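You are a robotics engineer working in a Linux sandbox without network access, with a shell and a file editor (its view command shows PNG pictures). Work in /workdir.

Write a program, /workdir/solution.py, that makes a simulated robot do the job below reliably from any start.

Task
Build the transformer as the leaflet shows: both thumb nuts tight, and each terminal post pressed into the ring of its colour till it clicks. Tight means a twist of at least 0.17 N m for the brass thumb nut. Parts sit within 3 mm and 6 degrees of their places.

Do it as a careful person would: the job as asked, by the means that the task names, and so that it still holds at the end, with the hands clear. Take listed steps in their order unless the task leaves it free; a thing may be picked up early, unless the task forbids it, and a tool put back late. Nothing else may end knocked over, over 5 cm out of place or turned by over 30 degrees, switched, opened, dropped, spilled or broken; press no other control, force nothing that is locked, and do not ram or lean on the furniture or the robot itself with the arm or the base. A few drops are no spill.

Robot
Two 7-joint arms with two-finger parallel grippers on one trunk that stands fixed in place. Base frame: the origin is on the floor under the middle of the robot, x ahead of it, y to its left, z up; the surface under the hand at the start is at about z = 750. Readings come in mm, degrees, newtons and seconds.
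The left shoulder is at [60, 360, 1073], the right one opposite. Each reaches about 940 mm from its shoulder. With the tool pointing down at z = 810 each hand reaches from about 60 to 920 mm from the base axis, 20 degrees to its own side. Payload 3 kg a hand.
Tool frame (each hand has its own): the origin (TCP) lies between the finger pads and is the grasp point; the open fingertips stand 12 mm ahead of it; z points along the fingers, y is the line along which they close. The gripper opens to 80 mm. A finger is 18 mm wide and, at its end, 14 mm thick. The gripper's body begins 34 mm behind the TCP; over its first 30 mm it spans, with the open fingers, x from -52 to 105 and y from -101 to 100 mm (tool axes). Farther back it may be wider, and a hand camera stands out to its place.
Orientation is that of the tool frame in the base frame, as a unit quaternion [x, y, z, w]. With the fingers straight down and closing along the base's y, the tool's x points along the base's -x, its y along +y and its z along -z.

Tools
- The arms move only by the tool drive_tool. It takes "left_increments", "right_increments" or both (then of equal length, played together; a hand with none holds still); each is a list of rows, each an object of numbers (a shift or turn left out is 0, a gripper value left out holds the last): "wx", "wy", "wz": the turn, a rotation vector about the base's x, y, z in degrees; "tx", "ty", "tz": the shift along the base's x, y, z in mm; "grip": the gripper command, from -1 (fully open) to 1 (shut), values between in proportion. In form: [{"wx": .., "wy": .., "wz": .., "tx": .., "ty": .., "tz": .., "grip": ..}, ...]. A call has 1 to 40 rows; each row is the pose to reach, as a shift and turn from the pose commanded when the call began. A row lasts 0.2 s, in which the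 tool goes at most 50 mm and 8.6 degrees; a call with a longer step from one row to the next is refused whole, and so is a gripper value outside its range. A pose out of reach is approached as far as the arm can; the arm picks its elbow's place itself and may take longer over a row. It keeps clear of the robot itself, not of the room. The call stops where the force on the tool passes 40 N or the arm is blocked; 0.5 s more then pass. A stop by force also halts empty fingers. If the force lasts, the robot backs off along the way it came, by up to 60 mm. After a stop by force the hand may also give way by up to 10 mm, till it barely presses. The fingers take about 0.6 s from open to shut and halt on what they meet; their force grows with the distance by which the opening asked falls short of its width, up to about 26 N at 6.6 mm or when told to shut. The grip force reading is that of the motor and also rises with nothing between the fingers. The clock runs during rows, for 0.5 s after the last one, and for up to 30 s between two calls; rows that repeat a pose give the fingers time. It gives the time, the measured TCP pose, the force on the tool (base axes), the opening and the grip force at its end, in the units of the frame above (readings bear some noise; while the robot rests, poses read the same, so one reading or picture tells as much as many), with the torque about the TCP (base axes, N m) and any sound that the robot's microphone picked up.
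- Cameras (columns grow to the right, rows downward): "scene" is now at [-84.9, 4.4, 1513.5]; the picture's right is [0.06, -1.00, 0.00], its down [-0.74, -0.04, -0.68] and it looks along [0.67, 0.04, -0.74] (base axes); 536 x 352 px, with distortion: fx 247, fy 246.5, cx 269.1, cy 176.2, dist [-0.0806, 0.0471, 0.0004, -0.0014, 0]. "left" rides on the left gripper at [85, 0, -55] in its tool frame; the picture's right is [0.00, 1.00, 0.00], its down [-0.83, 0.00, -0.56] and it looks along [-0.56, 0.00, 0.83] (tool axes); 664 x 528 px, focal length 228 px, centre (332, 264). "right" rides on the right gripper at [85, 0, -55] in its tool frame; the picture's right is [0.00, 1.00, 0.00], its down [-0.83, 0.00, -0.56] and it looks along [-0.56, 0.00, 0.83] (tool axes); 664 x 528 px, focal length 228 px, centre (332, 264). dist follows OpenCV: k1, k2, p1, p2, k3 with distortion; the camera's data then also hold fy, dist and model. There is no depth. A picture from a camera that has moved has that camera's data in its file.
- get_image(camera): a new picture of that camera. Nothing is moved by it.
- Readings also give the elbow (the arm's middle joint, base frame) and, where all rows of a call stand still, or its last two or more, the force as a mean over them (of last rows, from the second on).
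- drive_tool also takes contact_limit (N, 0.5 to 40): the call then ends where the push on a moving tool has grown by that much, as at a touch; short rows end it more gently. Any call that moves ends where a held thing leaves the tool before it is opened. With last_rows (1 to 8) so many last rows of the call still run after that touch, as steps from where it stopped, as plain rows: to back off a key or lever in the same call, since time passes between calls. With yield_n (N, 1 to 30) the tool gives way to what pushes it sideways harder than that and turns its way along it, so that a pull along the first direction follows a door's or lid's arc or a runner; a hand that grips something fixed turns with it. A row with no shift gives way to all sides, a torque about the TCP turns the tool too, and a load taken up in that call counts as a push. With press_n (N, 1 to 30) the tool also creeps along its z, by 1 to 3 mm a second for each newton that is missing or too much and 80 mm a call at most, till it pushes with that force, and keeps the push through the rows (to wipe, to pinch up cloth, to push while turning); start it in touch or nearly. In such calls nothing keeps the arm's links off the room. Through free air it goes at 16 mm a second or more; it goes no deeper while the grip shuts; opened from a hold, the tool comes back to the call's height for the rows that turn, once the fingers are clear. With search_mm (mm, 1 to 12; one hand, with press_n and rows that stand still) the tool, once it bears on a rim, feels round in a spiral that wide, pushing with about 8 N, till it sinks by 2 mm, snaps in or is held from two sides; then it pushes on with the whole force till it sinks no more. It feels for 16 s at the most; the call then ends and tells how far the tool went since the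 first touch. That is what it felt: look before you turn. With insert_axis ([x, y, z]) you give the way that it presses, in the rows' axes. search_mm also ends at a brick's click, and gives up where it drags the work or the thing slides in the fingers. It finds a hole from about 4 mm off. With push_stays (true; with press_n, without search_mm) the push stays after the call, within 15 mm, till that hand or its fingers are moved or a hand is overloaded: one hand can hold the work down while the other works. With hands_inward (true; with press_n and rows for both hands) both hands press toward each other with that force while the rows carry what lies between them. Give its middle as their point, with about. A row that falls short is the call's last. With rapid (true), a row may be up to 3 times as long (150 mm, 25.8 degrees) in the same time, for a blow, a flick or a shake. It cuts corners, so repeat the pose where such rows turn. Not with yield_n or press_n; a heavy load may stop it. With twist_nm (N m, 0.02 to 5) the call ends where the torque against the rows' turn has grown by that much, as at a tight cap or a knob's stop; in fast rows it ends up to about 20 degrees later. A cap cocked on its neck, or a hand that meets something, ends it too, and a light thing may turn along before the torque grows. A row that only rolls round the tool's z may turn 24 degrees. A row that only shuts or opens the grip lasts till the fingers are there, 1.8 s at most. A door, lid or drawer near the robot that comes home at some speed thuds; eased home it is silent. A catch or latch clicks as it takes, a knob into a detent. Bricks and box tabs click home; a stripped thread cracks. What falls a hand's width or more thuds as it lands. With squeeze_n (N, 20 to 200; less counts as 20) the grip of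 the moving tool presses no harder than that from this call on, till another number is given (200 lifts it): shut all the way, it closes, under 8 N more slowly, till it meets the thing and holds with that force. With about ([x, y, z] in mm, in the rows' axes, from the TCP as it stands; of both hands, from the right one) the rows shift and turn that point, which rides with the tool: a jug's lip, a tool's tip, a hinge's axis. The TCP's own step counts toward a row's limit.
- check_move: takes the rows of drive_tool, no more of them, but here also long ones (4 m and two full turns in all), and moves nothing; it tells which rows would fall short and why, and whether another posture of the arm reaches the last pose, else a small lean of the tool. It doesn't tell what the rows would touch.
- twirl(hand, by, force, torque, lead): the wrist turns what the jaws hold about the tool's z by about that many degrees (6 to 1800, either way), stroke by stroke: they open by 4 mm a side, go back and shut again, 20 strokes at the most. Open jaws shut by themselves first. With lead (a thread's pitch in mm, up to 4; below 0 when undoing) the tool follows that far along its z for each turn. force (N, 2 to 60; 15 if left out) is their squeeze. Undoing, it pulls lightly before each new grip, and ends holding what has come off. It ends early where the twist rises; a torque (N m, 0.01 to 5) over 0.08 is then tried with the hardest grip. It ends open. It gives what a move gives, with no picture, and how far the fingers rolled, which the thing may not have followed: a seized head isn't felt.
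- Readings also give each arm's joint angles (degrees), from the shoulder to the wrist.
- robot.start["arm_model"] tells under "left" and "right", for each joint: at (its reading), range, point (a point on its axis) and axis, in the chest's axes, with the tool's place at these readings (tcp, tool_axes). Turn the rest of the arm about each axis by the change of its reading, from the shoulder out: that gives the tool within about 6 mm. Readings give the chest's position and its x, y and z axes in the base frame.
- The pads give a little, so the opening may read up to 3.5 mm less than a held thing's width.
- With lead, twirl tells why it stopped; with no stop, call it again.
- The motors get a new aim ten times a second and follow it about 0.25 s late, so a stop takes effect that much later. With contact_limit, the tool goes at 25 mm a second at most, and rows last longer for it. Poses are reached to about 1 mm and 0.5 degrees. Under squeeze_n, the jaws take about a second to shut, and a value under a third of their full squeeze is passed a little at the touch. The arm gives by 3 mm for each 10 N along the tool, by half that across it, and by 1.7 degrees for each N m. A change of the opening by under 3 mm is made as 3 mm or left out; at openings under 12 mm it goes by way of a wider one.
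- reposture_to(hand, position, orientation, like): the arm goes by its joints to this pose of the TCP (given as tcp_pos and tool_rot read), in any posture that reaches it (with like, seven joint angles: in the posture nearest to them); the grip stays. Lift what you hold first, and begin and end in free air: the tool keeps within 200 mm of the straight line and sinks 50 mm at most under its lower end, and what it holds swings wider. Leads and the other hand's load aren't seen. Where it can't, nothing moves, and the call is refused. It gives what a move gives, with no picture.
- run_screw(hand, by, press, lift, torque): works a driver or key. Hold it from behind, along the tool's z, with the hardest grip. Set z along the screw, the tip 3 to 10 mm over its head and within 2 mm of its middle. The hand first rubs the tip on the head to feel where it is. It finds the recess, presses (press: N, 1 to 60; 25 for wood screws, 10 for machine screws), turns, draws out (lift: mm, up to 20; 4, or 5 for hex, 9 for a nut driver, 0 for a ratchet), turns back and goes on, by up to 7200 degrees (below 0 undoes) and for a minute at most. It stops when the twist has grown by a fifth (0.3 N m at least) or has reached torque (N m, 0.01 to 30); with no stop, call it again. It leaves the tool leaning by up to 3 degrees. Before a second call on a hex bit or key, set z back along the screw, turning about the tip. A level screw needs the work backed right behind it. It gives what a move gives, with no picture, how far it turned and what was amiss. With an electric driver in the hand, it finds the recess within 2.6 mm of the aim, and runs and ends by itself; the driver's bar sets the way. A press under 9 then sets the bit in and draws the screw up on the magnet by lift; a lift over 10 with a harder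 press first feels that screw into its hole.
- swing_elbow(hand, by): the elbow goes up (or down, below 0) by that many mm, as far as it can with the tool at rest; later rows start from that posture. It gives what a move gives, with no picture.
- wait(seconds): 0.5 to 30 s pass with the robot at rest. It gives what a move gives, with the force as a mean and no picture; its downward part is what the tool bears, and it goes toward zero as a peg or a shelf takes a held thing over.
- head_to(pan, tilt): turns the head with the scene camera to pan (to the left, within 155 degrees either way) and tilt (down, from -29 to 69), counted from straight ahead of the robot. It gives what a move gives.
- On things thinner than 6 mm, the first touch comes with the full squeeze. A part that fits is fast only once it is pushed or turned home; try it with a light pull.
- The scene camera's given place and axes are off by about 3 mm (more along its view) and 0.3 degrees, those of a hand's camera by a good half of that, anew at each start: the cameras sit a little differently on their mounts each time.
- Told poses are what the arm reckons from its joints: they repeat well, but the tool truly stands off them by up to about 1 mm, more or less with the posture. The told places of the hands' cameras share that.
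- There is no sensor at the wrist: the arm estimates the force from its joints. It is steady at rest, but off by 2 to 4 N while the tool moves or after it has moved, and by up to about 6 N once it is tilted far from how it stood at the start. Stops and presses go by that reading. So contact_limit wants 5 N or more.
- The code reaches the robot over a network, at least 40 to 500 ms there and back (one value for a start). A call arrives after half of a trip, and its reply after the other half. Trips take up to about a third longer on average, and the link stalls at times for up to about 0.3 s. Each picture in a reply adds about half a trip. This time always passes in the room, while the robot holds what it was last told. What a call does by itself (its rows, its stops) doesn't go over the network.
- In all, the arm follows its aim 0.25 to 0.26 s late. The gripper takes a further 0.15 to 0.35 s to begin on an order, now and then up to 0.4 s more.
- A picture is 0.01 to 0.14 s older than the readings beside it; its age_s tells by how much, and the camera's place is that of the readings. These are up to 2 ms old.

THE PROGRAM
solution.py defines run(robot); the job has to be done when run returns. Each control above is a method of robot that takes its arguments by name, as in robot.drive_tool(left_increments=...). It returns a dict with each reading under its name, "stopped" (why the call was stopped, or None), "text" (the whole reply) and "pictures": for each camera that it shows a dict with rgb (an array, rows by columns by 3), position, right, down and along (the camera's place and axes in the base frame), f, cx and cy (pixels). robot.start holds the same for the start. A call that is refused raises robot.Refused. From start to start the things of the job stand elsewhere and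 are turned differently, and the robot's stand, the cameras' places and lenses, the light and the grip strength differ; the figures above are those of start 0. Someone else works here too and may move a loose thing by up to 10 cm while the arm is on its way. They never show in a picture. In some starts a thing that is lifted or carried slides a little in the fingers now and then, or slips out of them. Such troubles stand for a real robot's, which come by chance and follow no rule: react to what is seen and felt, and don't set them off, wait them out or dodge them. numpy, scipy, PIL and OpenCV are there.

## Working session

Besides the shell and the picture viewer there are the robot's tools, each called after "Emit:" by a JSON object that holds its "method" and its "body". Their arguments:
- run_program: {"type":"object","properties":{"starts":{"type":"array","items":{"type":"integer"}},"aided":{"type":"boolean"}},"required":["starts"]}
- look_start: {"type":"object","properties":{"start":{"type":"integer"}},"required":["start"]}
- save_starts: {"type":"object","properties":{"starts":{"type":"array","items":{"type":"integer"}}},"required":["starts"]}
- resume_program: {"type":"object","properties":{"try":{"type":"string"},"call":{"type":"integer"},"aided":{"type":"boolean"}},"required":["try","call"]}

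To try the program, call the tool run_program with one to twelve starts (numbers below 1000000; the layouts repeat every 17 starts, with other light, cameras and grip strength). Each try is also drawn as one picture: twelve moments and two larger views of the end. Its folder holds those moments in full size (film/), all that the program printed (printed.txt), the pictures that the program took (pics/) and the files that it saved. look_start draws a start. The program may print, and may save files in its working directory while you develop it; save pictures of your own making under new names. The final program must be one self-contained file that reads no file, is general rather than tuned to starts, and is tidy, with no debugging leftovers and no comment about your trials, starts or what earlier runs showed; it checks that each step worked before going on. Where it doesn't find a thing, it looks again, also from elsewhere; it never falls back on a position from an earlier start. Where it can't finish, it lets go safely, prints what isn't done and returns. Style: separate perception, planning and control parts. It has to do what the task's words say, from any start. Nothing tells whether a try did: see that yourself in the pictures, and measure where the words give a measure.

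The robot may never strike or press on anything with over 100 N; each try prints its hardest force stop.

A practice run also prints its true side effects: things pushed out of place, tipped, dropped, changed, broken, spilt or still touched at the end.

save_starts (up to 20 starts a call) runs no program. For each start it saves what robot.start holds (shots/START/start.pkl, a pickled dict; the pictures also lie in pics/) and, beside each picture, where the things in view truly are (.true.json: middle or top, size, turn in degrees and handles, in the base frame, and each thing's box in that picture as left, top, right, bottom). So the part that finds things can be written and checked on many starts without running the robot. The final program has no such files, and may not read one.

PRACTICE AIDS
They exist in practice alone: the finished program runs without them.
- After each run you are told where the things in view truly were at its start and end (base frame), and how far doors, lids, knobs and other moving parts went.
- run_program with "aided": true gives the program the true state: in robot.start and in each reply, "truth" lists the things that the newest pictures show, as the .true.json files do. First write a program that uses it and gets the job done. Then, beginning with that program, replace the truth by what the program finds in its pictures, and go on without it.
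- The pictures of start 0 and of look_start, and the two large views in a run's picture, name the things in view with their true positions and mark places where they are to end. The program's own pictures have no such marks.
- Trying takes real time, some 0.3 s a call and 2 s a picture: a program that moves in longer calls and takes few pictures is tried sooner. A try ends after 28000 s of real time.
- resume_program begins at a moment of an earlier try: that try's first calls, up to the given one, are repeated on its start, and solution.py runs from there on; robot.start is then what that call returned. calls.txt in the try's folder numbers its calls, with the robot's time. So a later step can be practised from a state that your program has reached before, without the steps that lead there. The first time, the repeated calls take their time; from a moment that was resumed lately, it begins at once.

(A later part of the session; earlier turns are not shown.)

```bash
cd /workdir && cat src/e_fit* src/f_find* src/fz_world*
```

```text
def pad_edges(opening):
    """The outline of both dark finger pads, in tool axes."""
    edges = NO_EDGES
    for side in (-1, 1):
        def at(x, depth, z):
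            return x, side * (opening / 2 + depth), z
        edges += (line(at(8.6, 9.29, -4.5), at(8.6, 9.29, 8.5), 14) + line(at(7, 7.92, -5.3), at(-7, 7.92, -5.3), 10)
                  + line(at(-8.75, 2.5, -4.99), at(-8.75, 7, -4.99), 6) + line(at(8.6, 2.5, 10.06), at(8.6, 8, 10.06), 6))
    return edges


def calibrate_camera(view):
    """Where the camera truly sits on the hand, from where it sees the finger pads."""
    pads = pad_edges(view.opening).moved(view.tool)
    brightness = np.log(view.smooth.mean(axis=2) + 8)
    pixels, normals = image_normals(view, pads)
    shifts = np.array(list(itertools.product(np.arange(-25.0, 26.0), repeat=2)))[:, None]
    seen = []
    for outline, across in zip(np.split(pixels, 2), np.split(normals, 2)):
        outward = 1.5 * across * np.sign(np.sum((outline - outline.mean(0)) * across, axis=1))[:, None]
        contrast = (view.sample(outline + shifts + outward, brightness)
                    - view.sample(outline + shifts - outward, brightness))
        seen.append(outline + shifts[np.clip(contrast, -0.5, 0.5).mean(axis=1).argmax()])

    def remounted(error):
        other = copy.copy(view)
        other.camera = view.tool @ nudged(CAMERA_MOUNT, error)
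        return other

    rough = least_squares(lambda shift: (remounted(np.r_[shift, 0, 0, 0]).project(pads.points) - np.vstack(seen)).ravel(),
                          np.zeros(3)).x
    rough = np.r_[rough, 0, 0, 0]
    fine, support = fit_edges(lambda error: [(remounted(rough + error), pads)], 6, (10, 10, 10, 0.02, 0.02, 0.3))
    return nudged(CAMERA_MOUNT, rough + fine), support


def refine(shape, frame, views, prior, others=(), pivot=None, reaches=(3, 2, 1.5)):
    """The pose near `frame` at which the shape fits the views best, and how well (0 to 1).
    prior: the expected errors along and about the axes of `pivot` (else of the frame)."""
    support = 0.0
    for stage in (reaches, reaches[-1:] * 2):
        seen = [(view, shape.visible(frame, view, others)) for view in views]
        seen = [(view, edges) for view, edges in seen if len(edges) >= 8]
        if not seen:
            return frame, 0.0
        about = frame if pivot is None else pivot
        rest = inverse(about) @ frame
        step, support = fit_edges(
            lambda step: [(view, edges.moved(nudged(about, step) @ rest)) for view, edges in seen], 6, prior, stage)
        frame = nudged(about, step) @ rest
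    return frame, support


def area_grid(area, step, height):
    """An area is (x from, x to, y from, y to)."""
    return level_grid(np.arange(*area[:2], step), np.arange(*area[2:], step), height)


def cover(view, things):
    """An image that is 1 where the view shows neither the hand nor any of these things."""
    hidden = np.zeros(view.free.shape, np.uint8)
    for thing in things:
        thing.kind.shape.draw(hidden, thing.frame, view)
    return view.free * (cv2.dilate(hidden, np.ones((5, 5), np.uint8)) == 0)


def likeness(kind, frame, view, usable):
    """How much more of the kind's colours lies in its silhouette than round it (1 at
    best), and the share of the silhouette that could be looked at."""
    pixels = view.project(apply(frame, kind.shape.corners))
    band = int(np.clip(4 * view.focal / norm(frame[:3, 3] - view.eye), 3, 10))
    low = np.floor(np.clip(pixels.min(axis=0), -300, 900)).astype(int) - band - 2
    size = np.ceil(np.clip(pixels.max(axis=0), -300, 900)).astype(int) + band + 2 - low
    inside = np.zeros(size[::-1], np.uint8)
    kind.shape.draw(inside, frame, view, low)
    around = cv2.dilate(inside, np.ones((2 * band + 1,) * 2, np.uint8)) - cv2.dilate(inside, np.ones((3, 3), np.uint8))

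    def crop(image):
        return cv2.warpAffine(image, np.c_[np.eye(2), -low], tuple(map(int, size)), flags=cv2.INTER_NEAREST)

    usable = crop(usable)
    colour = crop(view.coloured(kind.colours + (kind.accent[0] if kind.accent else ()))) * usable
    fill, spill = ((colour * part).sum() / max((usable * part).sum(), 1) for part in (inside, around))
    return float(fill - spill), float((usable * inside).sum() / max(inside.sum(), 1))


def shows_collar(base, view):
    """Whether a nut that lies flat has its collar up; its other face is plain."""
    rings = np.array([apply(base, circle(0, 0, 14, radius).points) for radius in np.arange(5.5, 10.6, 0.5)])
    brightness = view.sample(view.project(rings)).mean(axis=2)
    return np.sort(np.ptp(brightness, axis=0))[-12:].mean() > 0.24 * brightness.mean()


class Sight:
    """Some views, less what known things hide in them."""

    def __init__(self, views, known=()):
        self.views, self.known = views, list(known)
        self.usable = [cover(view, self.known) for view in views]
        self.weights = [usable * view.nearness ** 6 for view, usable in zip(views, self.usable)]

    def from_above(self, area, step, colours, heights):
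        """How much each spot of an area has these colours at all of these heights."""
        shares = []
        for height in heights:
            grid = area_grid(area, step, height)
            total = sum(view.rectified(np.dstack([weight * view.coloured(colours), weight]), grid)
                        for view, weight in zip(self.views, self.weights))
            shares.append(np.where(total[..., 1] > 0, total[..., 0] / np.maximum(total[..., 1], 1e-20), 0.3))
        return np.min(shares, axis=0).astype(np.float32)

    def check(self, thing):
        """The thing as fitted to the nearest views, with a quality from 0 to 1."""
        kind = thing.kind
        nearest = sorted(zip(self.views, self.usable), key=lambda pair: norm(pair[0].eye - thing.middle))
        showing = (pair for pair in nearest if likeness(kind, thing.frame, *pair)[1] > 0.45)
        chosen = list(itertools.islice(showing, 2))
        if not chosen:
            return Thing(kind, thing.frame, thing.rest)
        others = [(other.kind.shape, other.frame) for other in self.known if norm(other.middle - thing.middle) < 250]
        frame, support = refine(kind.shape, thing.frame, [view for view, _ in chosen], (4, 4, 0.6, 0.01, 0.01, 6),
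                                others, thing.base, (5, 3, 2, 1.5))
        colour = np.mean([likeness(kind, frame, *pair)[0] for pair in chosen])
        frame = raised(frame, TABLE - (frame @ inverse(thing.rest.pose))[2, 3])
        return Thing(kind, frame, thing.rest, float(np.sqrt(max(colour, 0) * support)))

    def search(self, kind, rest, area, step, count):
        """The places in an area that are most like the kind."""
        grid = area_grid(area, step, TABLE)
        heights = TABLE + rest.lift + (rest.top - rest.lift) * np.array((0.1, 0.95) if rest.level else (0.5,))
        body = self.from_above(area, step, kind.colours, heights)
        accent = kind.accent and self.from_above(area, step, kind.accent[0], heights[-1:])
        yaws = np.arange(0, rest.period, min(12.0, 150 * step / kind.shape.radius))
        scores = []
        for yaw in yaws:
            frame = flat(0, 0, 0, yaw) @ rest.pose
            kernels = template(kind, frame, step)
            scores.append(cv2.filter2D(body, -1, kernels[0], borderType=cv2.BORDER_REPLICATE))
            if kind.accent:
                scores[-1] += 0.25 * cv2.filter2D(accent, -1, kernels[1])
        best, chosen = np.max(scores, axis=0), np.argmax(scores, axis=0)
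        sightings = []
        while len(sightings) < count and best.max() > 0.3:
            peak = np.unravel_index(best.argmax(), best.shape)
            sightings.append(self.check(Thing(kind, flat(*grid[peak][:2], TABLE, yaws[chosen[peak]]) @ rest.pose, rest)))
            best[norm(grid - grid[peak], axis=2) < 0.7 * kind.shape.radius + 3] = 0
        return sightings


def template(kind, frame, step):
    """Filters that answer to the kind's footprint, and to its accent, seen from above."""
    half, fine = int((kind.shape.radius + 8) / step), 3

    def footprint(corners, grown=0.0):
        image = np.zeros(((2 * half + 1) * fine,) * 2, np.uint8)
        fill_hull(image, (apply(frame, corners)[:, :2] / step + half + 0.5) * fine - 0.5, 1)
        image = cv2.distanceTransform(1 - image, cv2.DIST_L2, 3) <= grown * fine / step
        return cv2.resize(image.astype(np.float32), (2 * half + 1,) * 2, interpolation=cv2.INTER_AREA)

    body = footprint(kind.shape.prisms[0].corners)
    accent = footprint(kind.accent[1]) if kind.accent else 0 * body
    around = (footprint(kind.shape.prisms[0].corners, 6) - body) * (1 - accent)
    return body / body.sum() - around / around.sum(), accent / max(accent.sum(), 1)


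def overlap(one, other):
    """Whether two sightings claim the same spot."""
    def holds(outer, inner):
        local = apply(inverse(outer.frame), inner.middle)
        return np.all(abs(local - outer.kind.shape.middle)[:2] < np.ptp(outer.kind.shape.corners, axis=0)[:2] / 2 + 2)
    return norm((one.middle - other.middle)[:2]) < 12 or any(
        a.rest.level and holds(a, b) for a, b in ((one, other), (other, one)))


def find_things(missing, known, views, area, step, least, any_rest=False):
    """Give the missing things the best places that the views offer, large things first."""
    known = list(known)
    for low, high, coarseness in ((140, np.inf, 2), (60, 140, 1.6), (25, 60, 1.3), (0, 25, 1)):
        wanted = [thing for thing in missing if low <= thing.kind.shape.radius < high]
        if not wanted:
            continue
        sight, sightings = Sight(views, known), []
        for kind in dict.fromkeys(thing.kind for thing in wanted):
            count = 4 + sum(thing.kind is kind for thing in wanted)
            for rest in kind.rests if any_rest else kind.rests[:1]:
                sightings += sight.search(kind, rest, area, step * coarseness, count)
        for seen in sorted(sightings, key=lambda seen: -seen.quality):
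            thing = next((thing for thing in wanted if thing.kind is seen.kind and thing.frame is None), None)
            if thing and seen.quality > least and not any(overlap(seen, other) for other in known):
                thing.frame, thing.rest, thing.quality = seen.frame, seen.rest, seen.quality
                known.append(thing)


SURVEY_AREA = (300.0, 1040.0, -700.0, 560.0)
BENCH_AREA, MAP_STEP = (280.0, 1160.0, -900.0, 640.0), 4.0
CLUTTER_HEIGHT, LEAFLET_HEIGHT, LEAFLET_LEAN = 36.0, 270.0, 0.62


class BenchMap:
    """Where the bench is bare, and what stands on it besides the kit. Whatever reaches
    far back from bare wood is taken for a leaflet, which leans away from the robot."""

    def __init__(self, views, things):
        self.grid = area_grid(BENCH_AREA, MAP_STEP, TABLE)
        wood = np.max([view.rectified(cv2.blur(view.coloured(("wood", "pale")), (3, 3)) * view.free * (view.nearness > 0.17),
                                      self.grid) for view in views], axis=0) > 0.9
        wood = ndimage.binary_opening(wood, np.ones((3, 3)))
        for thing in things:
            under = np.zeros(wood.shape, np.uint8)
            fill_hull(under, self._cells(apply(thing.frame, thing.kind.shape.corners)), 1)
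            wood |= ndimage.binary_dilation(under, iterations=4)
        pieces, _ = ndimage.label(wood)
        self.bare = ~ndimage.binary_opening(pieces != np.argmax(np.bincount(pieces[wood])), np.ones((4, 4)))
        self.room = ndimage.distance_transform_edt(self.bare) * MAP_STEP
        self.points = self._obstacles()

    def _cells(self, points):
        return (np.asarray(points)[..., :2] - self.grid[0, 0, :2]) / MAP_STEP

    def room_at(self, point):
        column, row = np.round(self._cells(point)).astype(int)
        return self.room[row, column]

    def _obstacles(self):
        columns = np.arange(self.bare.shape[1])
        front = np.maximum.accumulate(np.where(self.bare, columns, -1), axis=1)
        back = np.minimum.accumulate(np.where(self.bare, columns, columns[-1])[:, ::-1], axis=1)[:, ::-1]
        taken = ndimage.binary_opening(~self.bare & (front >= 0), np.ones((4, 4)))
        leaning = taken & ((back - front) * MAP_STEP > 120) & (np.cumsum(self.bare, axis=1) * MAP_STEP > 200)
        leaning = ndimage.binary_opening(leaning, np.ones((8, 8)))
        height = np.where(leaning, np.minimum((columns - front) * MAP_STEP / LEAFLET_LEAN, LEAFLET_HEIGHT), CLUTTER_HEIGHT) * taken
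        lowest = ndimage.minimum_filter(height, 5)
        points = [self.grid[row, column] + (0, 0, z)
                  for row, column in 2 * np.argwhere(taken[::2, ::2])
                  for z in np.arange(height[row, column], lowest[row, column] - 1, -14)]
        return np.reshape(points, (-1, 3))


class World:
    """What is known of the bench and of the things on it."""

    def __init__(self):
        self.things = [Thing(kind) for kind in KIT]
        self.core, self.board = self.of_kind(CORE)[0], self.of_kind(BOARD)[0]
        self.fixtures, self.bench, self.mishaps = [], None, []

    def of_kind(self, kind):
        return [thing for thing in self.things if thing.kind is kind]

    def known(self, but=None):
        return [thing for thing in self.things + self.fixtures if thing.frame is not None and thing is not but]

    def built(self, but=None):
        return [thing for thing in self.known(but) if thing is self.core or thing.seat is not None]

    def loose(self, but=None):
        return [thing for thing in self.things if thing.seat is None and thing not in (self.core, but)]

    def obstacles(self, ignored=()):
        return np.vstack([surfaces(thing for thing in self.known() if thing not in ignored), self.bench.points])

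    def wariness(self, side, tool):
        """A cost for poses like those at which this arm has run into trouble."""
        return sum(25 * np.exp(-norm(np.divide(distance(tool, other), (60, 25))) ** 2)
                   for arm, other in self.mishaps if arm == side)

    def support(self, seat):
        return (self.board if seat.on_board else self.core).frame

    def move_core(self, frame):
        """Set the core's frame, its x to the robot's right, and take along what sits on it."""
        self.core.frame = frame if frame[1, 0] < 0 else frame @ flat(0, 0, 0, 180)
        for thing in self.built(but=self.core):
            thing.frame = self.core.frame @ thing.seat

    def build_in(self, thing, frame):
        thing.frame, thing.seat = frame, inverse(self.core.frame) @ frame

    def survey(self, views):
        """Find all that is missing, and map the rest of the bench."""
        missing = [thing for thing in self.things if thing.frame is None]
        find_things(missing, self.known(), views, SURVEY_AREA, 2.0, 0.45)
        if self.board.frame is not None and self.board.rest.lift and not self.fixtures:
            self.fixtures.append(Thing(BLOCK, self.board.base, BLOCK.rests[0]))
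        if self.core.frame is not None:
            self.move_core(self.core.frame)
        self.bench = BenchMap(views, self.known())



    def follow(self, thing, view, reach):
        """Find a loose thing again within reach of its last place. Returns whether it is there."""
        x, y = thing.middle[:2]
        sight, seen = Sight([view], self.known(thing)), Thing(thing.kind)
        find_things([seen], sight.known, [view], (x - reach, x + reach, y - reach, y + reach), 1.5, 0.55, any_rest=True)
        seen = max(seen, sight.check(thing), key=lambda seen: seen.quality + 0.05 * (seen.rest is thing.rest))
        if seen.quality <= 0.55:
            return False
        if thing.kind is NUT and seen.rest.level:
            faces = [sight.check(Thing(NUT, seen.base @ rest.pose, rest)) for rest in NUT.rests[:2]]
            seen = faces[int(shows_collar(faces[0].base, view))]
        turned = heading((inverse(thing.base) @ seen.base)[:, 0])
        base = seen.base @ flat(0, 0, 0, wrap(turned, seen.rest.period) - turned)
        thing.frame, thing.rest, thing.quality = base @ seen.rest.pose, seen.rest, seen.quality
        return True

    def follow_core(self, view, hiding=()):
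        """Fit the core anew, by the board once that is on. Returns whether it is still about where it was."""
        thing = self.core if self.board.seat is None else self.board
        mounting = inverse(self.core.frame) @ thing.frame
        start = flat(*self.core.frame[:2, 3], TABLE, heading(self.core.frame[:, 0])) @ mounting
        others = [(other.kind.shape, other.frame) for other in self.built(but=thing)] + list(hiding)
        fits = [refine(thing.kind.shape, start @ flat(x, y, 0, 0), [view], (2, 2, 1, 0.01, 0.01, 1), others)
                for x, y in ((0, 0), (3, 3), (3, -3), (-3, 3), (-3, -3))]
        frame, self.core.quality = max(fits, key=lambda fit: fit[1] + 0.05 * (fit is fits[0]))
        if self.core.quality > 0.45:
            self.move_core(frame @ inverse(mounting))
        return self.core.quality > 0.45

    def height_seen(self, seat, view):
        """How far above its seat the view shows a part that was put on; None if it is not there."""
        others = [(other.kind.shape, other.frame) for other in self.built(but=seat.part)]
        fits = [refine(seat.kind.shape, raised(seat.part.frame, height), [view], (0.3, 0.3, 2, 0.2, 0.2, 1), others)
                for height in np.arange(0, seat.entry - seat.height + 2, 3)]
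        frame, seat.part.quality = max(fits, key=lambda fit: fit[1] + 0.1 * (fit is fits[0]))
        return frame[2, 3] - seat.part.frame[2, 3] if seat.part.quality > 0.5 else None

    def ring_colours(self, view):
        """The colour of each ring on the board, from its left end on."""
        def share(x, colour):
            ring = circle(x, 0, BOARD_THICKNESS, 6) + circle(x, 0, BOARD_THICKNESS, 8)
            pixels = view.project(apply(self.board.frame, ring.points))
            return view.sample(pixels, view.coloured(POSTS[colour].colours)).mean()

        shares = np.array([[share(x, colour) for colour in POST_COLOURS] for x in SOCKET_X])
        rings, colours = linear_sum_assignment(shares, maximize=True)
        return [POST_COLOURS[index] for index in colours] if np.sort(shares[rings, colours])[1] > 0.5 else None


def hold_seen(kind, hold, view):
    """How a thing lies in the jaws, where it may have sunk or swung from `hold`, and the
    quality (0 to 1) of that sighting."""
    pivot = flat(*view.tool[:3, 3], heading(view.tool[:, 1]) - 90)

    def fitted(start, swing):
        frame, support = refine(kind.shape, start, [view], (0.3, 0.3, 2, 0.2, swing, 0.3), pivot=pivot)
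        return frame, float(np.sqrt(max(likeness(kind, frame, view, view.free)[0], 0) * support))

    best = fitted(view.tool @ hold, 0.02)
    for sunk in (3, 6, 9):
        best = max(best, fitted(raised(view.tool @ hold, -sunk), 0.02), key=lambda fit: fit[1] + 0.04 * (fit is best))
    starts = [view.tool @ pose(rotation=turn("y", swing)) @ inverse(view.tool) @ best[0] for swing in (0, -6, 6, -12, 12)]
    swung = max((fitted(start, 4) for start in starts), key=lambda fit: fit[1])
    frame, quality = swung if swung[1] > best[1] + 0.08 else best
    return inverse(view.tool) @ frame, quality
```

```bash
cd /workdir && cat src/g_body* src/h_plan*
```

```text
# ----------------------------------------------------------------------------
# Planning: what the arm reaches and what the hand clears
# ----------------------------------------------------------------------------

UPPER_ARM, FOREARM, FOREARM_KINK, WRIST_OFFSET, HAND_LENGTH = 326.6, 392.8, 12.1, 88.0, 207.2
FULL_OPENING, PAD_MIDDLE, FINGERTIP, PALM = 80.0, 3.5, 12.0, 34.0


def square_to(vector, axis):
    vector = vector - axis * (vector @ axis)
    return vector / max(norm(vector), 1e-9)


class Posture:
    """How an arm (side 1: left, -1: right) stands, elbow up, with its tool at a pose."""

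    def __init__(self, side, tool):
        self.shoulder = shoulder = np.array([60.0, side * 360.0, 1073.0])
        axis = tool[:3, 2]
        self.wrist = flange = tool[:3, 3] - HAND_LENGTH * axis
        for _ in range(4):
            self.stretch = norm(self.wrist - shoulder)
            along = (self.wrist - shoulder) / self.stretch
            cosine = (self.stretch ** 2 + FOREARM ** 2 - UPPER_ARM ** 2) / (2 * self.stretch * FOREARM)
            rise = np.arccos(min(cosine, 1.0)) + np.radians(FOREARM_KINK)
            back = square_to(UP, along) * np.sin(rise) - along * np.cos(rise)
            offset = square_to(back, axis)
            self.wrist = flange + WRIST_OFFSET * offset
        self.bend = angle_between(back, -axis)
        self.crossing = -side * flange[1]
        self.roll = wrap(side * heading(offset @ tool[:3, :3]) + 45) - 45
        self.yaw = 180 + heading(flange - shoulder) + side * self.roll

    def swivel(self, elbow):
        """By how many degrees an elbow has swung aside from straight up."""
        along = (self.wrist - self.shoulder) / norm(self.wrist - self.shoulder)
        return angle_between(square_to(elbow - self.shoulder, along), square_to(UP, along))

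    @property
    def strain(self):
        """0 well within the arm's range, rising toward its limits and infinite beyond."""
        rooms = np.array([(714 - self.stretch) / 35, (self.stretch - 280) / 50, (self.bend - 12) / 25,
                          (118 - self.roll) / 20, (self.roll + 205) / 60, (300 - self.crossing) / 150])
        return np.inf if rooms.min() < 0 else float(25 * np.sum(np.maximum(1 - rooms, 0) ** 2))


def solid(xs, ys, zs, margin, pitch=0.0):
    """A box in tool axes, as its frame, its half sizes and the room that it wants."""
    corners = box_corners(xs, ys, zs)
    return pose(corners.mean(axis=0), turn("y", pitch)), np.ptp(corners, axis=0) / 2, margin


@functools.lru_cache(None)
def hand_solids(opening):
    """Six boxes for the body, camera and wrist, then three for each finger."""
    solids = [solid((-20, 20), (-95, 95), (-44, -PALM), 2.5), solid((-22, 22), (-102, 102), (-112, -42), 4),
              solid((-52, -20), (-19, 19), (-85, -44), 3), solid((79, 106), (-14, 14), (-80, -54), 4, -34),
              solid((26, 89), (-12, 12), (-92, -80), 1, -23), solid((-48, 48), (-48, 48), (-270, -112), 12)]
    for side in (-1, 1):
        for near, far, zs in ((0, 14, (-6, FINGERTIP)), (2, 21, (-20, -6)), (4, 28, (-PALM, -20))):
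            solids.append(solid((-9, 9), (side * (opening / 2 + near), side * (opening / 2 + far)), zs, 1.2))
    frames, halves, margins = map(np.array, zip(*solids))
    corners = np.array([apply(frame, half * box_corners(*[(-1, 1)] * 3)) for frame, half in zip(frames, halves)])
    return frames, halves, margins, corners


def clearances(tool, opening, wrist, points):
    """The spare room (mm) between the hand and these points, and between it and the bench."""
    frames, halves, margins, corners = hand_solids(round(opening))
    lowest = apply(tool, corners)[..., 2].min(axis=1) - TABLE
    bench = min(lowest[:6].min() - 2, lowest[6:].min() + 2, wrist[2] - TABLE - 85)
    local = apply(inverse(tool), points)
    local = local[np.all(abs(local - (25, 0, -125)) < (120, 135, 170), axis=1)]
    outside = np.maximum(abs((local - frames[:, None, :3, 3]) @ frames[:, :3, :3]) - halves[:, None], 0)
    hand = np.min(np.sqrt(np.min(np.sum(outside ** 2, axis=2), axis=1, initial=900)) - margins)
    return min(hand, np.sqrt(np.min(np.sum((points - wrist) ** 2, axis=1), initial=1e6)) - 85), bench


def gap_to(shape, frame, points):
    """How near these points come to the box round a shape."""
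    low, high = shape.corners.min(axis=0), shape.corners.max(axis=0)
    local = apply(inverse(frame), points)
    return float(np.sqrt(np.min(np.sum((local - np.clip(local, low, high)) ** 2, axis=1), initial=1e6)))


def surfaces(things):
    return np.vstack([np.zeros((0, 3))] + [apply(thing.frame, thing.kind.shape.surface) for thing in things])


def near(points, centre, radius):
    return points[np.sum((points[:, :2] - centre[:2]) ** 2, axis=1) < radius ** 2]


def pose_cost(side, tool, opening, points):
    """How awkward a pose is for an arm; infinite if it is out of reach or hits something."""
    posture = Posture(side, tool)
    strain = posture.strain
    if strain == np.inf:
        return np.inf
    room, bench = clearances(tool, opening, posture.wrist, points)
    return np.inf if min(room, bench) < 0 else strain + 0.6 * max(6 - room, 0) ** 2


def sweep(side, start, end):
    """Poses from start to end, turning the way round that the wrist allows."""
    ends = []
    for tool in (start, end):
        yaw, roll, lean = Rotation.from_matrix(tool[:3, :3] @ turn("x", 180)).as_euler("ZXY", degrees=True)
        expected = Posture(side, tool).yaw
        ends.append(np.r_[tool[:3, 3], expected + wrap(yaw - expected), lean, roll])
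    change = ends[1] - ends[0]
    count = int(max(norm(change[:2]) / 20, norm(change[3:]) / 4)) + 1
    return [pose(step[:3], hand_down(*step[3:])) for step in np.linspace(*ends, count + 1)[1:]]


def bare_detour(start, end, radius, points):
    """A spot to go by, so that a carried thing is over other things as little as may be."""
    spots = level_grid(np.arange(380.0, 800, 30), np.arange(-420.0, 421, 30), 0)[..., :2].reshape(-1, 2)
    spots = np.vstack([(start + end) / 2, spots])
    tree, costs = KDTree(points[:, :2]), 0
    for fixed in (start, end):
        way = spots[:, None] + np.linspace(0, 1, 24)[:, None] * (fixed - spots)[:, None]
        costs += norm(fixed - spots, axis=1) * (1 + 6 * np.mean(tree.query(way)[0] < radius + 12, axis=1))
    return spots[np.argmin(costs)]


def route(side, start, end, opening, points, load=None):
    """Poses that lead up from start, across and to above end, clear of the points. A load,
    (shape, hold), is carried low, and over the bare bench where there is a choice."""
    def in_reach(tool):
        posture = Posture(side, tool)
        return posture.stretch < 716 and posture.bend > 8 and posture.crossing < 300

    def at(tool, height):
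        return raised(tool, height - tool[2, 3])

    def floor(tool):
        close = near(points, tool[:3, 3], 330)
        for height in np.arange(TABLE + 45, TABLE + 350, 15):
            lifted = at(tool, height)
            room, bench = clearances(lifted, opening, Posture(side, lifted).wrist, close)
            if load:
                room = min(room, gap_to(load[0], lifted @ load[1], close))
                bench = min(bench, apply(lifted @ load[1], load[0].corners)[:, 2].min() - TABLE)
            if room > 10 and bench > 30:
                return height
        return np.inf

    detours = [[], [pose((480, side * 200, start[2, 3]), hand_down(180))]]
    if load:
        halfway = sweep(side, start, end)
        spot = bare_detour(start[:2, 3], end[:2, 3], min(load[0].radius, 40), points)
        detours.insert(0, [pose((*spot, start[2, 3]), halfway[len(halfway) // 2][:3, :3])])
    for detour in detours:
        stops = [start] + detour + [end]
        tools = [start] + [tool for one, other in zip(stops, stops[1:]) for tool in sweep(side, one, other)]
        heights = ndimage.maximum_filter1d([floor(tool) for tool in tools], 3)
        heights = np.minimum(np.maximum.accumulate(heights), np.maximum.accumulate(heights[::-1])[::-1])
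        heights[[0, -1]] = np.maximum(heights[[0, -1]], (start[2, 3], end[2, 3]))
        steps = np.arange(len(tools))
        heights = np.max(heights - (30 if load else 12) * abs(steps - steps[:, None]), axis=1)
        if heights.max() < np.inf and all(in_reach(at(*stop)) for stop in zip(tools[1:], heights[1:])):
            way = [at(*stop) for stop in zip(tools, heights)]
            return way[:-1:2] + way[-1:]
    return None
# ----------------------------------------------------------------------------
# Planning: the leaflet's steps, and how to get each part to its seat
# ----------------------------------------------------------------------------

PAD_HEIGHTS = {COPPER_COIL: 21.0, TAPED_COIL: 15.0, YOKE: 10.5, SLEEVE: 11.5, NUT: 11.5, BOARD: 7.5}
POST_LEAN, POST_DEPTH = 50.0, 5.0
BALANCED = 20.0


class Grip:
    """A way to take a thing as it lies. The hand's yaw is counted from the thing's own, and
    along is how far off its middle it is taken. A skew or roll of the hand is one that the
    thing follows as the jaws shut. Gap is the room on either side of it in the open jaws. Tool
    and laying are the tool's poses over the thing's base, to take it and to set it down."""

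    def __init__(self, kind, rest, yaw, lean=0.0, skew=0.0, roll=0.0, along=0.0, gap=7.0):
        corners = apply(rest.pose, kind.shape.corners)
        jaws = direction(yaw + 90)
        across = corners @ jaws
        self.yaw, self.lean, self.skew, self.roll, self.along, self.gap = yaw, lean, skew, roll, along, gap
        self.width = float(np.ptp(across))
        square, rotation = hand_down(yaw, lean), hand_down(yaw + skew, lean, roll)
        self.opening = min(2 * gap + np.ptp(corners @ rotation[:, 1]), FULL_OPENING)
        lowest = 1.5 + abs(rotation[2]) @ (9, (self.opening / 2 + 14), FINGERTIP - PAD_MIDDLE)
        height = max(lowest, rest.lift + PAD_HEIGHTS.get(kind, 0) * rest.upright)
        pads = jaws * (across.max() + across.min()) / 2 + (along, 0, height)
        self.tool = pose(pads - PAD_MIDDLE * rotation[:, 2], rotation)
        self.laying = pose(pads - PAD_MIDDLE * square[:, 2], square)
        self.hold = inverse(self.laying) @ rest.pose
        self.bite = rest.top - height + abs(rotation[2]) @ (9, -self.width / 2, FINGERTIP - PAD_MIDDLE)
        self.cost = (abs(lean) * (0.5 if lean > 0 else 0.25) + 0.6 * abs(skew) + 2 * abs(roll) + 0.7 * (7 - gap) ** 2
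                     + 0.5 * min(abs(along), BALANCED))


@functools.lru_cache(None)
def fitting_grips(kind, rest):
    """The grips from which a thing can go straight to its seat."""
    if kind in POSTS.values():
        return [] if rest.level else [Grip(kind, rest, 180, -POST_LEAN)]
    if not rest.upright:
        return []
    yaws = range(0, 360, {1: 15, 90: 90}.get(rest.period, 180))
    return [Grip(kind, rest, yaw, along=along, gap=gap) for yaw in yaws for gap in (7, 4, 2)
            for along in ((0, -10, 10) if kind in (YOKE, BOARD) else (0,))]


@functools.lru_cache(None)
def moving_grips(kind, rest):
    """All grips by which a thing can be lifted or dragged."""
    if kind in (YOKE, BOARD):
        yaws, skews, alongs = (0, 180), (0, -10, 10), (0, -BALANCED, BALANCED, -60, 60, -78, 78)
    else:
        yaws, skews, alongs = (range(0, 360, 15), (0,), (0,)) if rest.period == 1 else (range(0, 360, 90), (0, -15, 15, -28, 28), (0,))
    ways = itertools.product(yaws, (0, -15, 15, -30, 28, -42, -50), skews, (0, -6, 6, -12, 12), alongs, (7, 3))
    grips = [grip for grip in (Grip(kind, rest, *way) for way in ways) if grip.bite > 4]
    if kind in POSTS.values() and not rest.level:
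        grips = [grip for grip in grips if grip.yaw % 180 == 0 or grip.skew == grip.lean == grip.roll == 0]
        for grip in grips:
            grip.cost += 25 * (grip.yaw % 180 != 0)
    return grips


def misturned(kind, frame):
    """By how many degrees a thing would have to be tipped before a fitting grip can take it."""
    tilt = angle_between(frame[:3, 2], UP)
    return abs(tilt - 90) if kind in POSTS.values() else tilt if kind is NUT else min(tilt, 180 - tilt)


@functools.lru_cache(None)
def tipping_grips(kind, rest):
    """The grips that take a thing with the hand leant one way, to set it down with the hand
    leant the other way, so that it comes to lie on its next side."""
    grips = []
    for yaw, leans in itertools.product(range(0, 360, 15 if rest.period == 1 else 90), ((-50, 28), (28, -50))):
        grip = Grip(kind, rest, yaw, leans[0])
        tool = pose(rotation=hand_down(yaw, leans[1]))
        corners = apply(tool @ grip.hold, kind.shape.corners)
        if grip.bite > 4 and misturned(kind, tool @ grip.hold) < misturned(kind, rest.pose) - 60:
            lowest = min(corners[:, 2].min(), apply(tool, hand_solids(round(grip.opening))[3])[..., 2].min() - 2.5)
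            grip.laying = shifted(tool, -np.r_[corners.mean(axis=0)[:2], lowest])
            grips.append(grip)
    return grips


class Seat:
    """Where a part belongs, in the axes of the core (for a post: of the board), and the
    height at which it meets the limb, rod or hole that guides it there."""

    def __init__(self, kind, x, height, entry):
        self.kind, self.x, self.height, self.entry = kind, x, height, entry
        self.on_limb, self.on_board = entry == LIMB_TOP, kind in POSTS.values()
        self.part = None

    def lowest(self, hold):
        """How far down the hand takes the part before it lets go."""
        if self.on_board:
            return self.entry - POST_DEPTH
        return max(self.height, LIMB_TOP + 3.5 - PALM - hold[2, 3]) if self.on_limb else self.height

    def tool(self, support, hold, yaw, height):
        return support @ flat(self.x, 0, height, yaw) @ inverse(hold)

    def yaws(self, hold):
        """The turns of the part at which the hand may put it on."""
        if self.on_limb:
            return [yaw for yaw in range(0, 360, 90) if self.tool(np.eye(4), hold, yaw, 0)[0, 0] * self.x > 0.9 * LIMB_X]
        return {YOKE: (0, 180), BOARD: (0,)}.get(self.kind, range(0, 360, 15))


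def leaflet_seats():
    """Steps 2 to 9 of the leaflet, in their order."""
    seats, height = [], 28.0
    for kind, xs, entry in ([(kind, (-LIMB_X, LIMB_X), LIMB_TOP) for kind in (SPACER, COPPER_COIL, SPACER, TAPED_COIL)]
                            + [(YOKE, (0,), ROD_TOP), (SLEEVE, (-ROD_X, ROD_X), ROD_TOP),
                               (BOARD, (0,), ROD_TOP), (NUT, (-ROD_X, ROD_X), ROD_TOP)]):
        seats += [Seat(kind, x, height, entry) for x in xs]
        height = LIMB_TOP if kind is TAPED_COIL else height + kind.shape.corners[:, 2].max()
    return seats


class Plan:
    """One arm takes a thing by a grip, and then does one of three things: puts it on its
    seat, sets it down at `spot`, or drags it through the poses `trail`."""

    def __init__(self, cost, side, thing, grip, spot=None, trail=None):
        self.cost, self.side, self.thing, self.grip = cost, side, thing, grip
        self.spot, self.trail = spot, trail


def cheapest(plans):
    return min((plan for plan in plans if plan and plan.cost < np.inf), key=lambda plan: plan.cost, default=None)


class Planner:
    """Plans for one thing and one seat, with all else standing where it is."""

    def __init__(self, world, thing, seat, ignored=()):
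        self.world, self.thing, self.seat = world, thing, seat
        self.points = world.obstacles([thing, *ignored])
        self.seatings = {}

    def picks(self, thing, grips, limit=np.inf):
        """The plans to pick a thing up that work, best first."""
        base, plans = thing.base, []
        points = np.vstack([near(self.points, base[:3, 3], 400), surfaces([thing])])
        for grip in sorted(grips, key=lambda grip: grip.cost):
            if len(plans) >= limit and grip.cost > sorted(plan.cost for plan in plans)[limit - 1]:
                break
            for side in (1, -1):
                cost = pose_cost(side, base @ grip.tool, grip.opening, points)
                if cost < np.inf and Posture(side, raised(base @ grip.tool, 80)).stretch < 716:
                    plans.append(Plan(cost + grip.cost + self.world.wariness(side, base @ grip.tool), side, thing, grip))
        return sorted(plans, key=lambda plan: plan.cost)

    def seating(self, side, hold, width):
        """The cost of the best way for this arm to seat the part so held, and its turn."""
        seat, support = self.seat, self.world.support(self.seat)
        points = near(self.points, support[:3, 3], 400)

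        def cost(yaw):
            tool = seat.tool(support, hold, yaw, seat.lowest(hold))
            if Posture(side, raised(tool, 90)).stretch > 716:
                return np.inf
            ease = abs(Posture(side, tool).roll + 20) / 6 if seat.kind in (SLEEVE, NUT) else 0
            return pose_cost(side, tool, width + 7, points[:0] if seat.on_limb else points) + ease + self.world.wariness(side, tool)

        return min(((cost(yaw), yaw) for yaw in seat.yaws(hold)), default=(np.inf, None))

    def direct(self, thing):
        plans = self.picks(thing, fitting_grips(thing.kind, thing.rest))
        for plan in plans:
            key = plan.side, plan.grip.yaw * (thing.rest.period > 1), plan.grip.along
            if key not in self.seatings:
                self.seatings[key] = self.seating(plan.side, plan.grip.hold, plan.grip.width)
            plan.cost += self.seatings[key][0]
        return cheapest(plans)

    def spots(self, side, grip, avoid=()):
        """(cost, base) of free spots where this arm can set the thing down, roomiest first."""
        thing, bench = self.thing, self.world.bench
        grid = level_grid(np.arange(390.0, 640, 25), np.arange(-425.0, 426, 25), TABLE).reshape(-1, 3)
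        standing = np.vstack([self.points[::3]] + list(avoid))
        room = np.minimum(KDTree(standing[:, :2]).query(grid[:, :2])[0], [bench.room_at(point) for point in grid])
        room -= thing.kind.shape.radius * (0.6 if thing.kind in (YOKE, BOARD) else 1)
        costs = (0.5 * np.maximum(75 - room, 0) + 0.02 * norm(grid - thing.middle, axis=1)
                 + 0.04 * norm(grid - self.world.core.middle, axis=1))
        taken = []
        for index in np.argsort(costs):
            if room[index] < 15 or any(norm(grid[index] - other) < 55 for other in taken):
                continue
            taken.append(grid[index])
            points = near(standing, grid[index], 400), near(self.points, grid[index], 400)
            for yaw in range(0, 360, 15):
                base = flat(*grid[index], yaw)
                if gap_to(thing.kind.shape, base @ thing.rest.pose, points[0]) > 12:
                    cost = pose_cost(side, base @ grip.laying, grip.opening, points[1])
                    if cost < np.inf:
                        yield costs[index] + cost, base
            yield None

    def onward(self, thing):
        """The best next pick of a thing: the one for its seat, or one that tips it over."""
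        if misturned(thing.kind, thing.rest.pose) < 45:
            return self.direct(thing)
        return cheapest(self.picks(thing, tipping_grips(thing.kind, thing.rest), 1))

    def transfer(self, grips, rate, avoid=()):
        """Set the thing down at a free spot. rate(thing) gives the cost of what is then left to do."""
        thing = self.thing
        for pick in self.picks(thing, grips, 3)[:3]:
            best, tried = None, 0
            for spot in self.spots(pick.side, pick.grip, avoid):
                if spot is None:
                    tried += 1
                    if tried >= 25 or tried >= 3 and best:
                        break
                elif not best or pick.cost + spot[0] + 40 < best.cost:
                    cost = pick.cost + spot[0] + 40 + rate(thing.at(spot[1]))
                    best = cheapest([best, Plan(cost, pick.side, thing, pick.grip, spot=spot[1])])
            if best:
                return best
        return None

    def lifting_grips(self):
        return [grip for grip in moving_grips(self.thing.kind, self.thing.rest) if abs(grip.along) <= BALANCED]

    def trails(self, thing, bearings):
        """The plans that slide a long thing by one of its ends, in a line at one of these
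        bearings from its length, as far as each can go."""
        grips = moving_grips(thing.kind, thing.rest)
        points = near(self.points, thing.middle, 600)
        for end in (1, -1):
            picks = self.picks(thing, [grip for grip in grips if grip.along * end > BALANCED], 4)
            for pick in {pick.side: pick for pick in picks[::-1]}.values():
                grip = pick.grip
                start = thing.base @ flat(grip.along, 0, 0, 0)
                for bearing, swing in itertools.product(bearings, (0, -15, 15, -35, 35)):
                    trail = []
                    for length in range(0, 241, 15):
                        moved = start @ flat(*end * length * direction(bearing), swing * min(length / 75, 1))
                        tool = moved @ flat(-grip.along, 0, 0, 0) @ grip.tool
                        base = moved @ flat(0, 0, 0, grip.skew) @ flat(-grip.along, 0, 0, 0)
                        if (gap_to(thing.kind.shape, base @ thing.rest.pose, points) < 5
                                or pose_cost(pick.side, tool, grip.opening, points) == np.inf):
                            break
                        trail.append((tool, base))
                    yield Plan(pick.cost + 0.1 * abs(wrap(bearing, 180)) + 0.2 * abs(swing) + 60, pick.side, thing, grip, trail=trail)

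    def drag(self, thing):
        """Slide a long thing till its middle can be got at."""
        balanced = [grip for grip in moving_grips(thing.kind, thing.rest)
                    if abs(grip.along) <= BALANCED and grip.gap > 5 and grip.cost < 24 and not grip.skew]
        best = None
        for plan in sorted(self.trails(thing, range(-60, 61, 15)), key=lambda plan: plan.cost):
            for count in range(len(plan.trail), 2, -3):
                if best and plan.cost + count > best.cost:
                    continue
                after = cheapest(self.picks(thing.at(plan.trail[count - 1][1]), balanced, 1))
                if not after:
                    break
                best = cheapest([best, Plan(plan.cost + count + after.cost, plan.side, thing, plan.grip, trail=plan.trail[:count])])
        return best

    def shove(self):
        """Push a long thing by one end, so that it can then be dragged by the other."""
        thing, openings = self.thing, []
        grips = [grip for grip in moving_grips(thing.kind, thing.rest) if grip.gap > 5 and not grip.skew]
        for plan in self.trails(thing, range(120, 241, 20)):
            if len(plan.trail) > 1:
                other_end = [grip for grip in grips if grip.along * np.sign(plan.grip.along) < -70]
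                after = cheapest(self.picks(thing.at(plan.trail[-1][1]), other_end, 1))
                if after:
                    openings.append((plan.cost + after.cost, plan))
        plans = (plan for _, plan in sorted(openings, key=lambda opening: opening[0])[:5])
        return next((plan for plan in plans if self.drag(thing.at(plan.trail[-1][1]))), None)

    def best(self):
        thing = self.thing
        if misturned(thing.kind, thing.rest.pose) < 45:
            plan = self.direct(thing)
        else:
            plan = self.transfer(tipping_grips(thing.kind, thing.rest), lambda moved: 0)
        if not plan or plan.spot is None and plan.cost > 45:
            plan = cheapest([plan, self.transfer(self.lifting_grips(), lambda moved: getattr(self.onward(moved), "cost", np.inf))])
        if not plan and thing.kind in (YOKE, BOARD):
            plan = self.drag(thing) or self.shove()
        return plan


def next_move(world, things, seat):
    """The plan that brings one of these things nearer to the seat. Where small parts lie
    in the way of all, it is the plan that sets one of those aside."""
    plan = cheapest(Planner(world, thing, seat).direct(thing) for thing in things)
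    if not plan or plan.cost > 45:
        plan = cheapest(Planner(world, thing, seat).best() for thing in things)
    for thing in () if plan else things:
        small = [other for other in world.loose(thing) if other.frame is not None and other.kind not in (YOKE, BOARD, RACK)]
        wish = Planner(world, thing, seat, small).best()
        if not wish:
            continue
        trail = wish.trail or [(thing.base @ wish.grip.tool, thing.base)]
        swept = [apply(tool, hand_solids(round(wish.grip.opening))[3].reshape(-1, 3)) for tool, _ in trail]
        swept += [surfaces([thing.at(base)]) for _, base in trail]
        for other in small:
            points = surfaces([other])
            if any(pose_cost(wish.side, tool, wish.grip.opening, points) == np.inf
                   or gap_to(thing.kind.shape, base @ thing.rest.pose, points) < 5 for tool, base in trail):
                planner = Planner(world, other, seat)
                plan = plan or planner.transfer(planner.lifting_grips(), lambda moved: 0, swept)
    return plan
```

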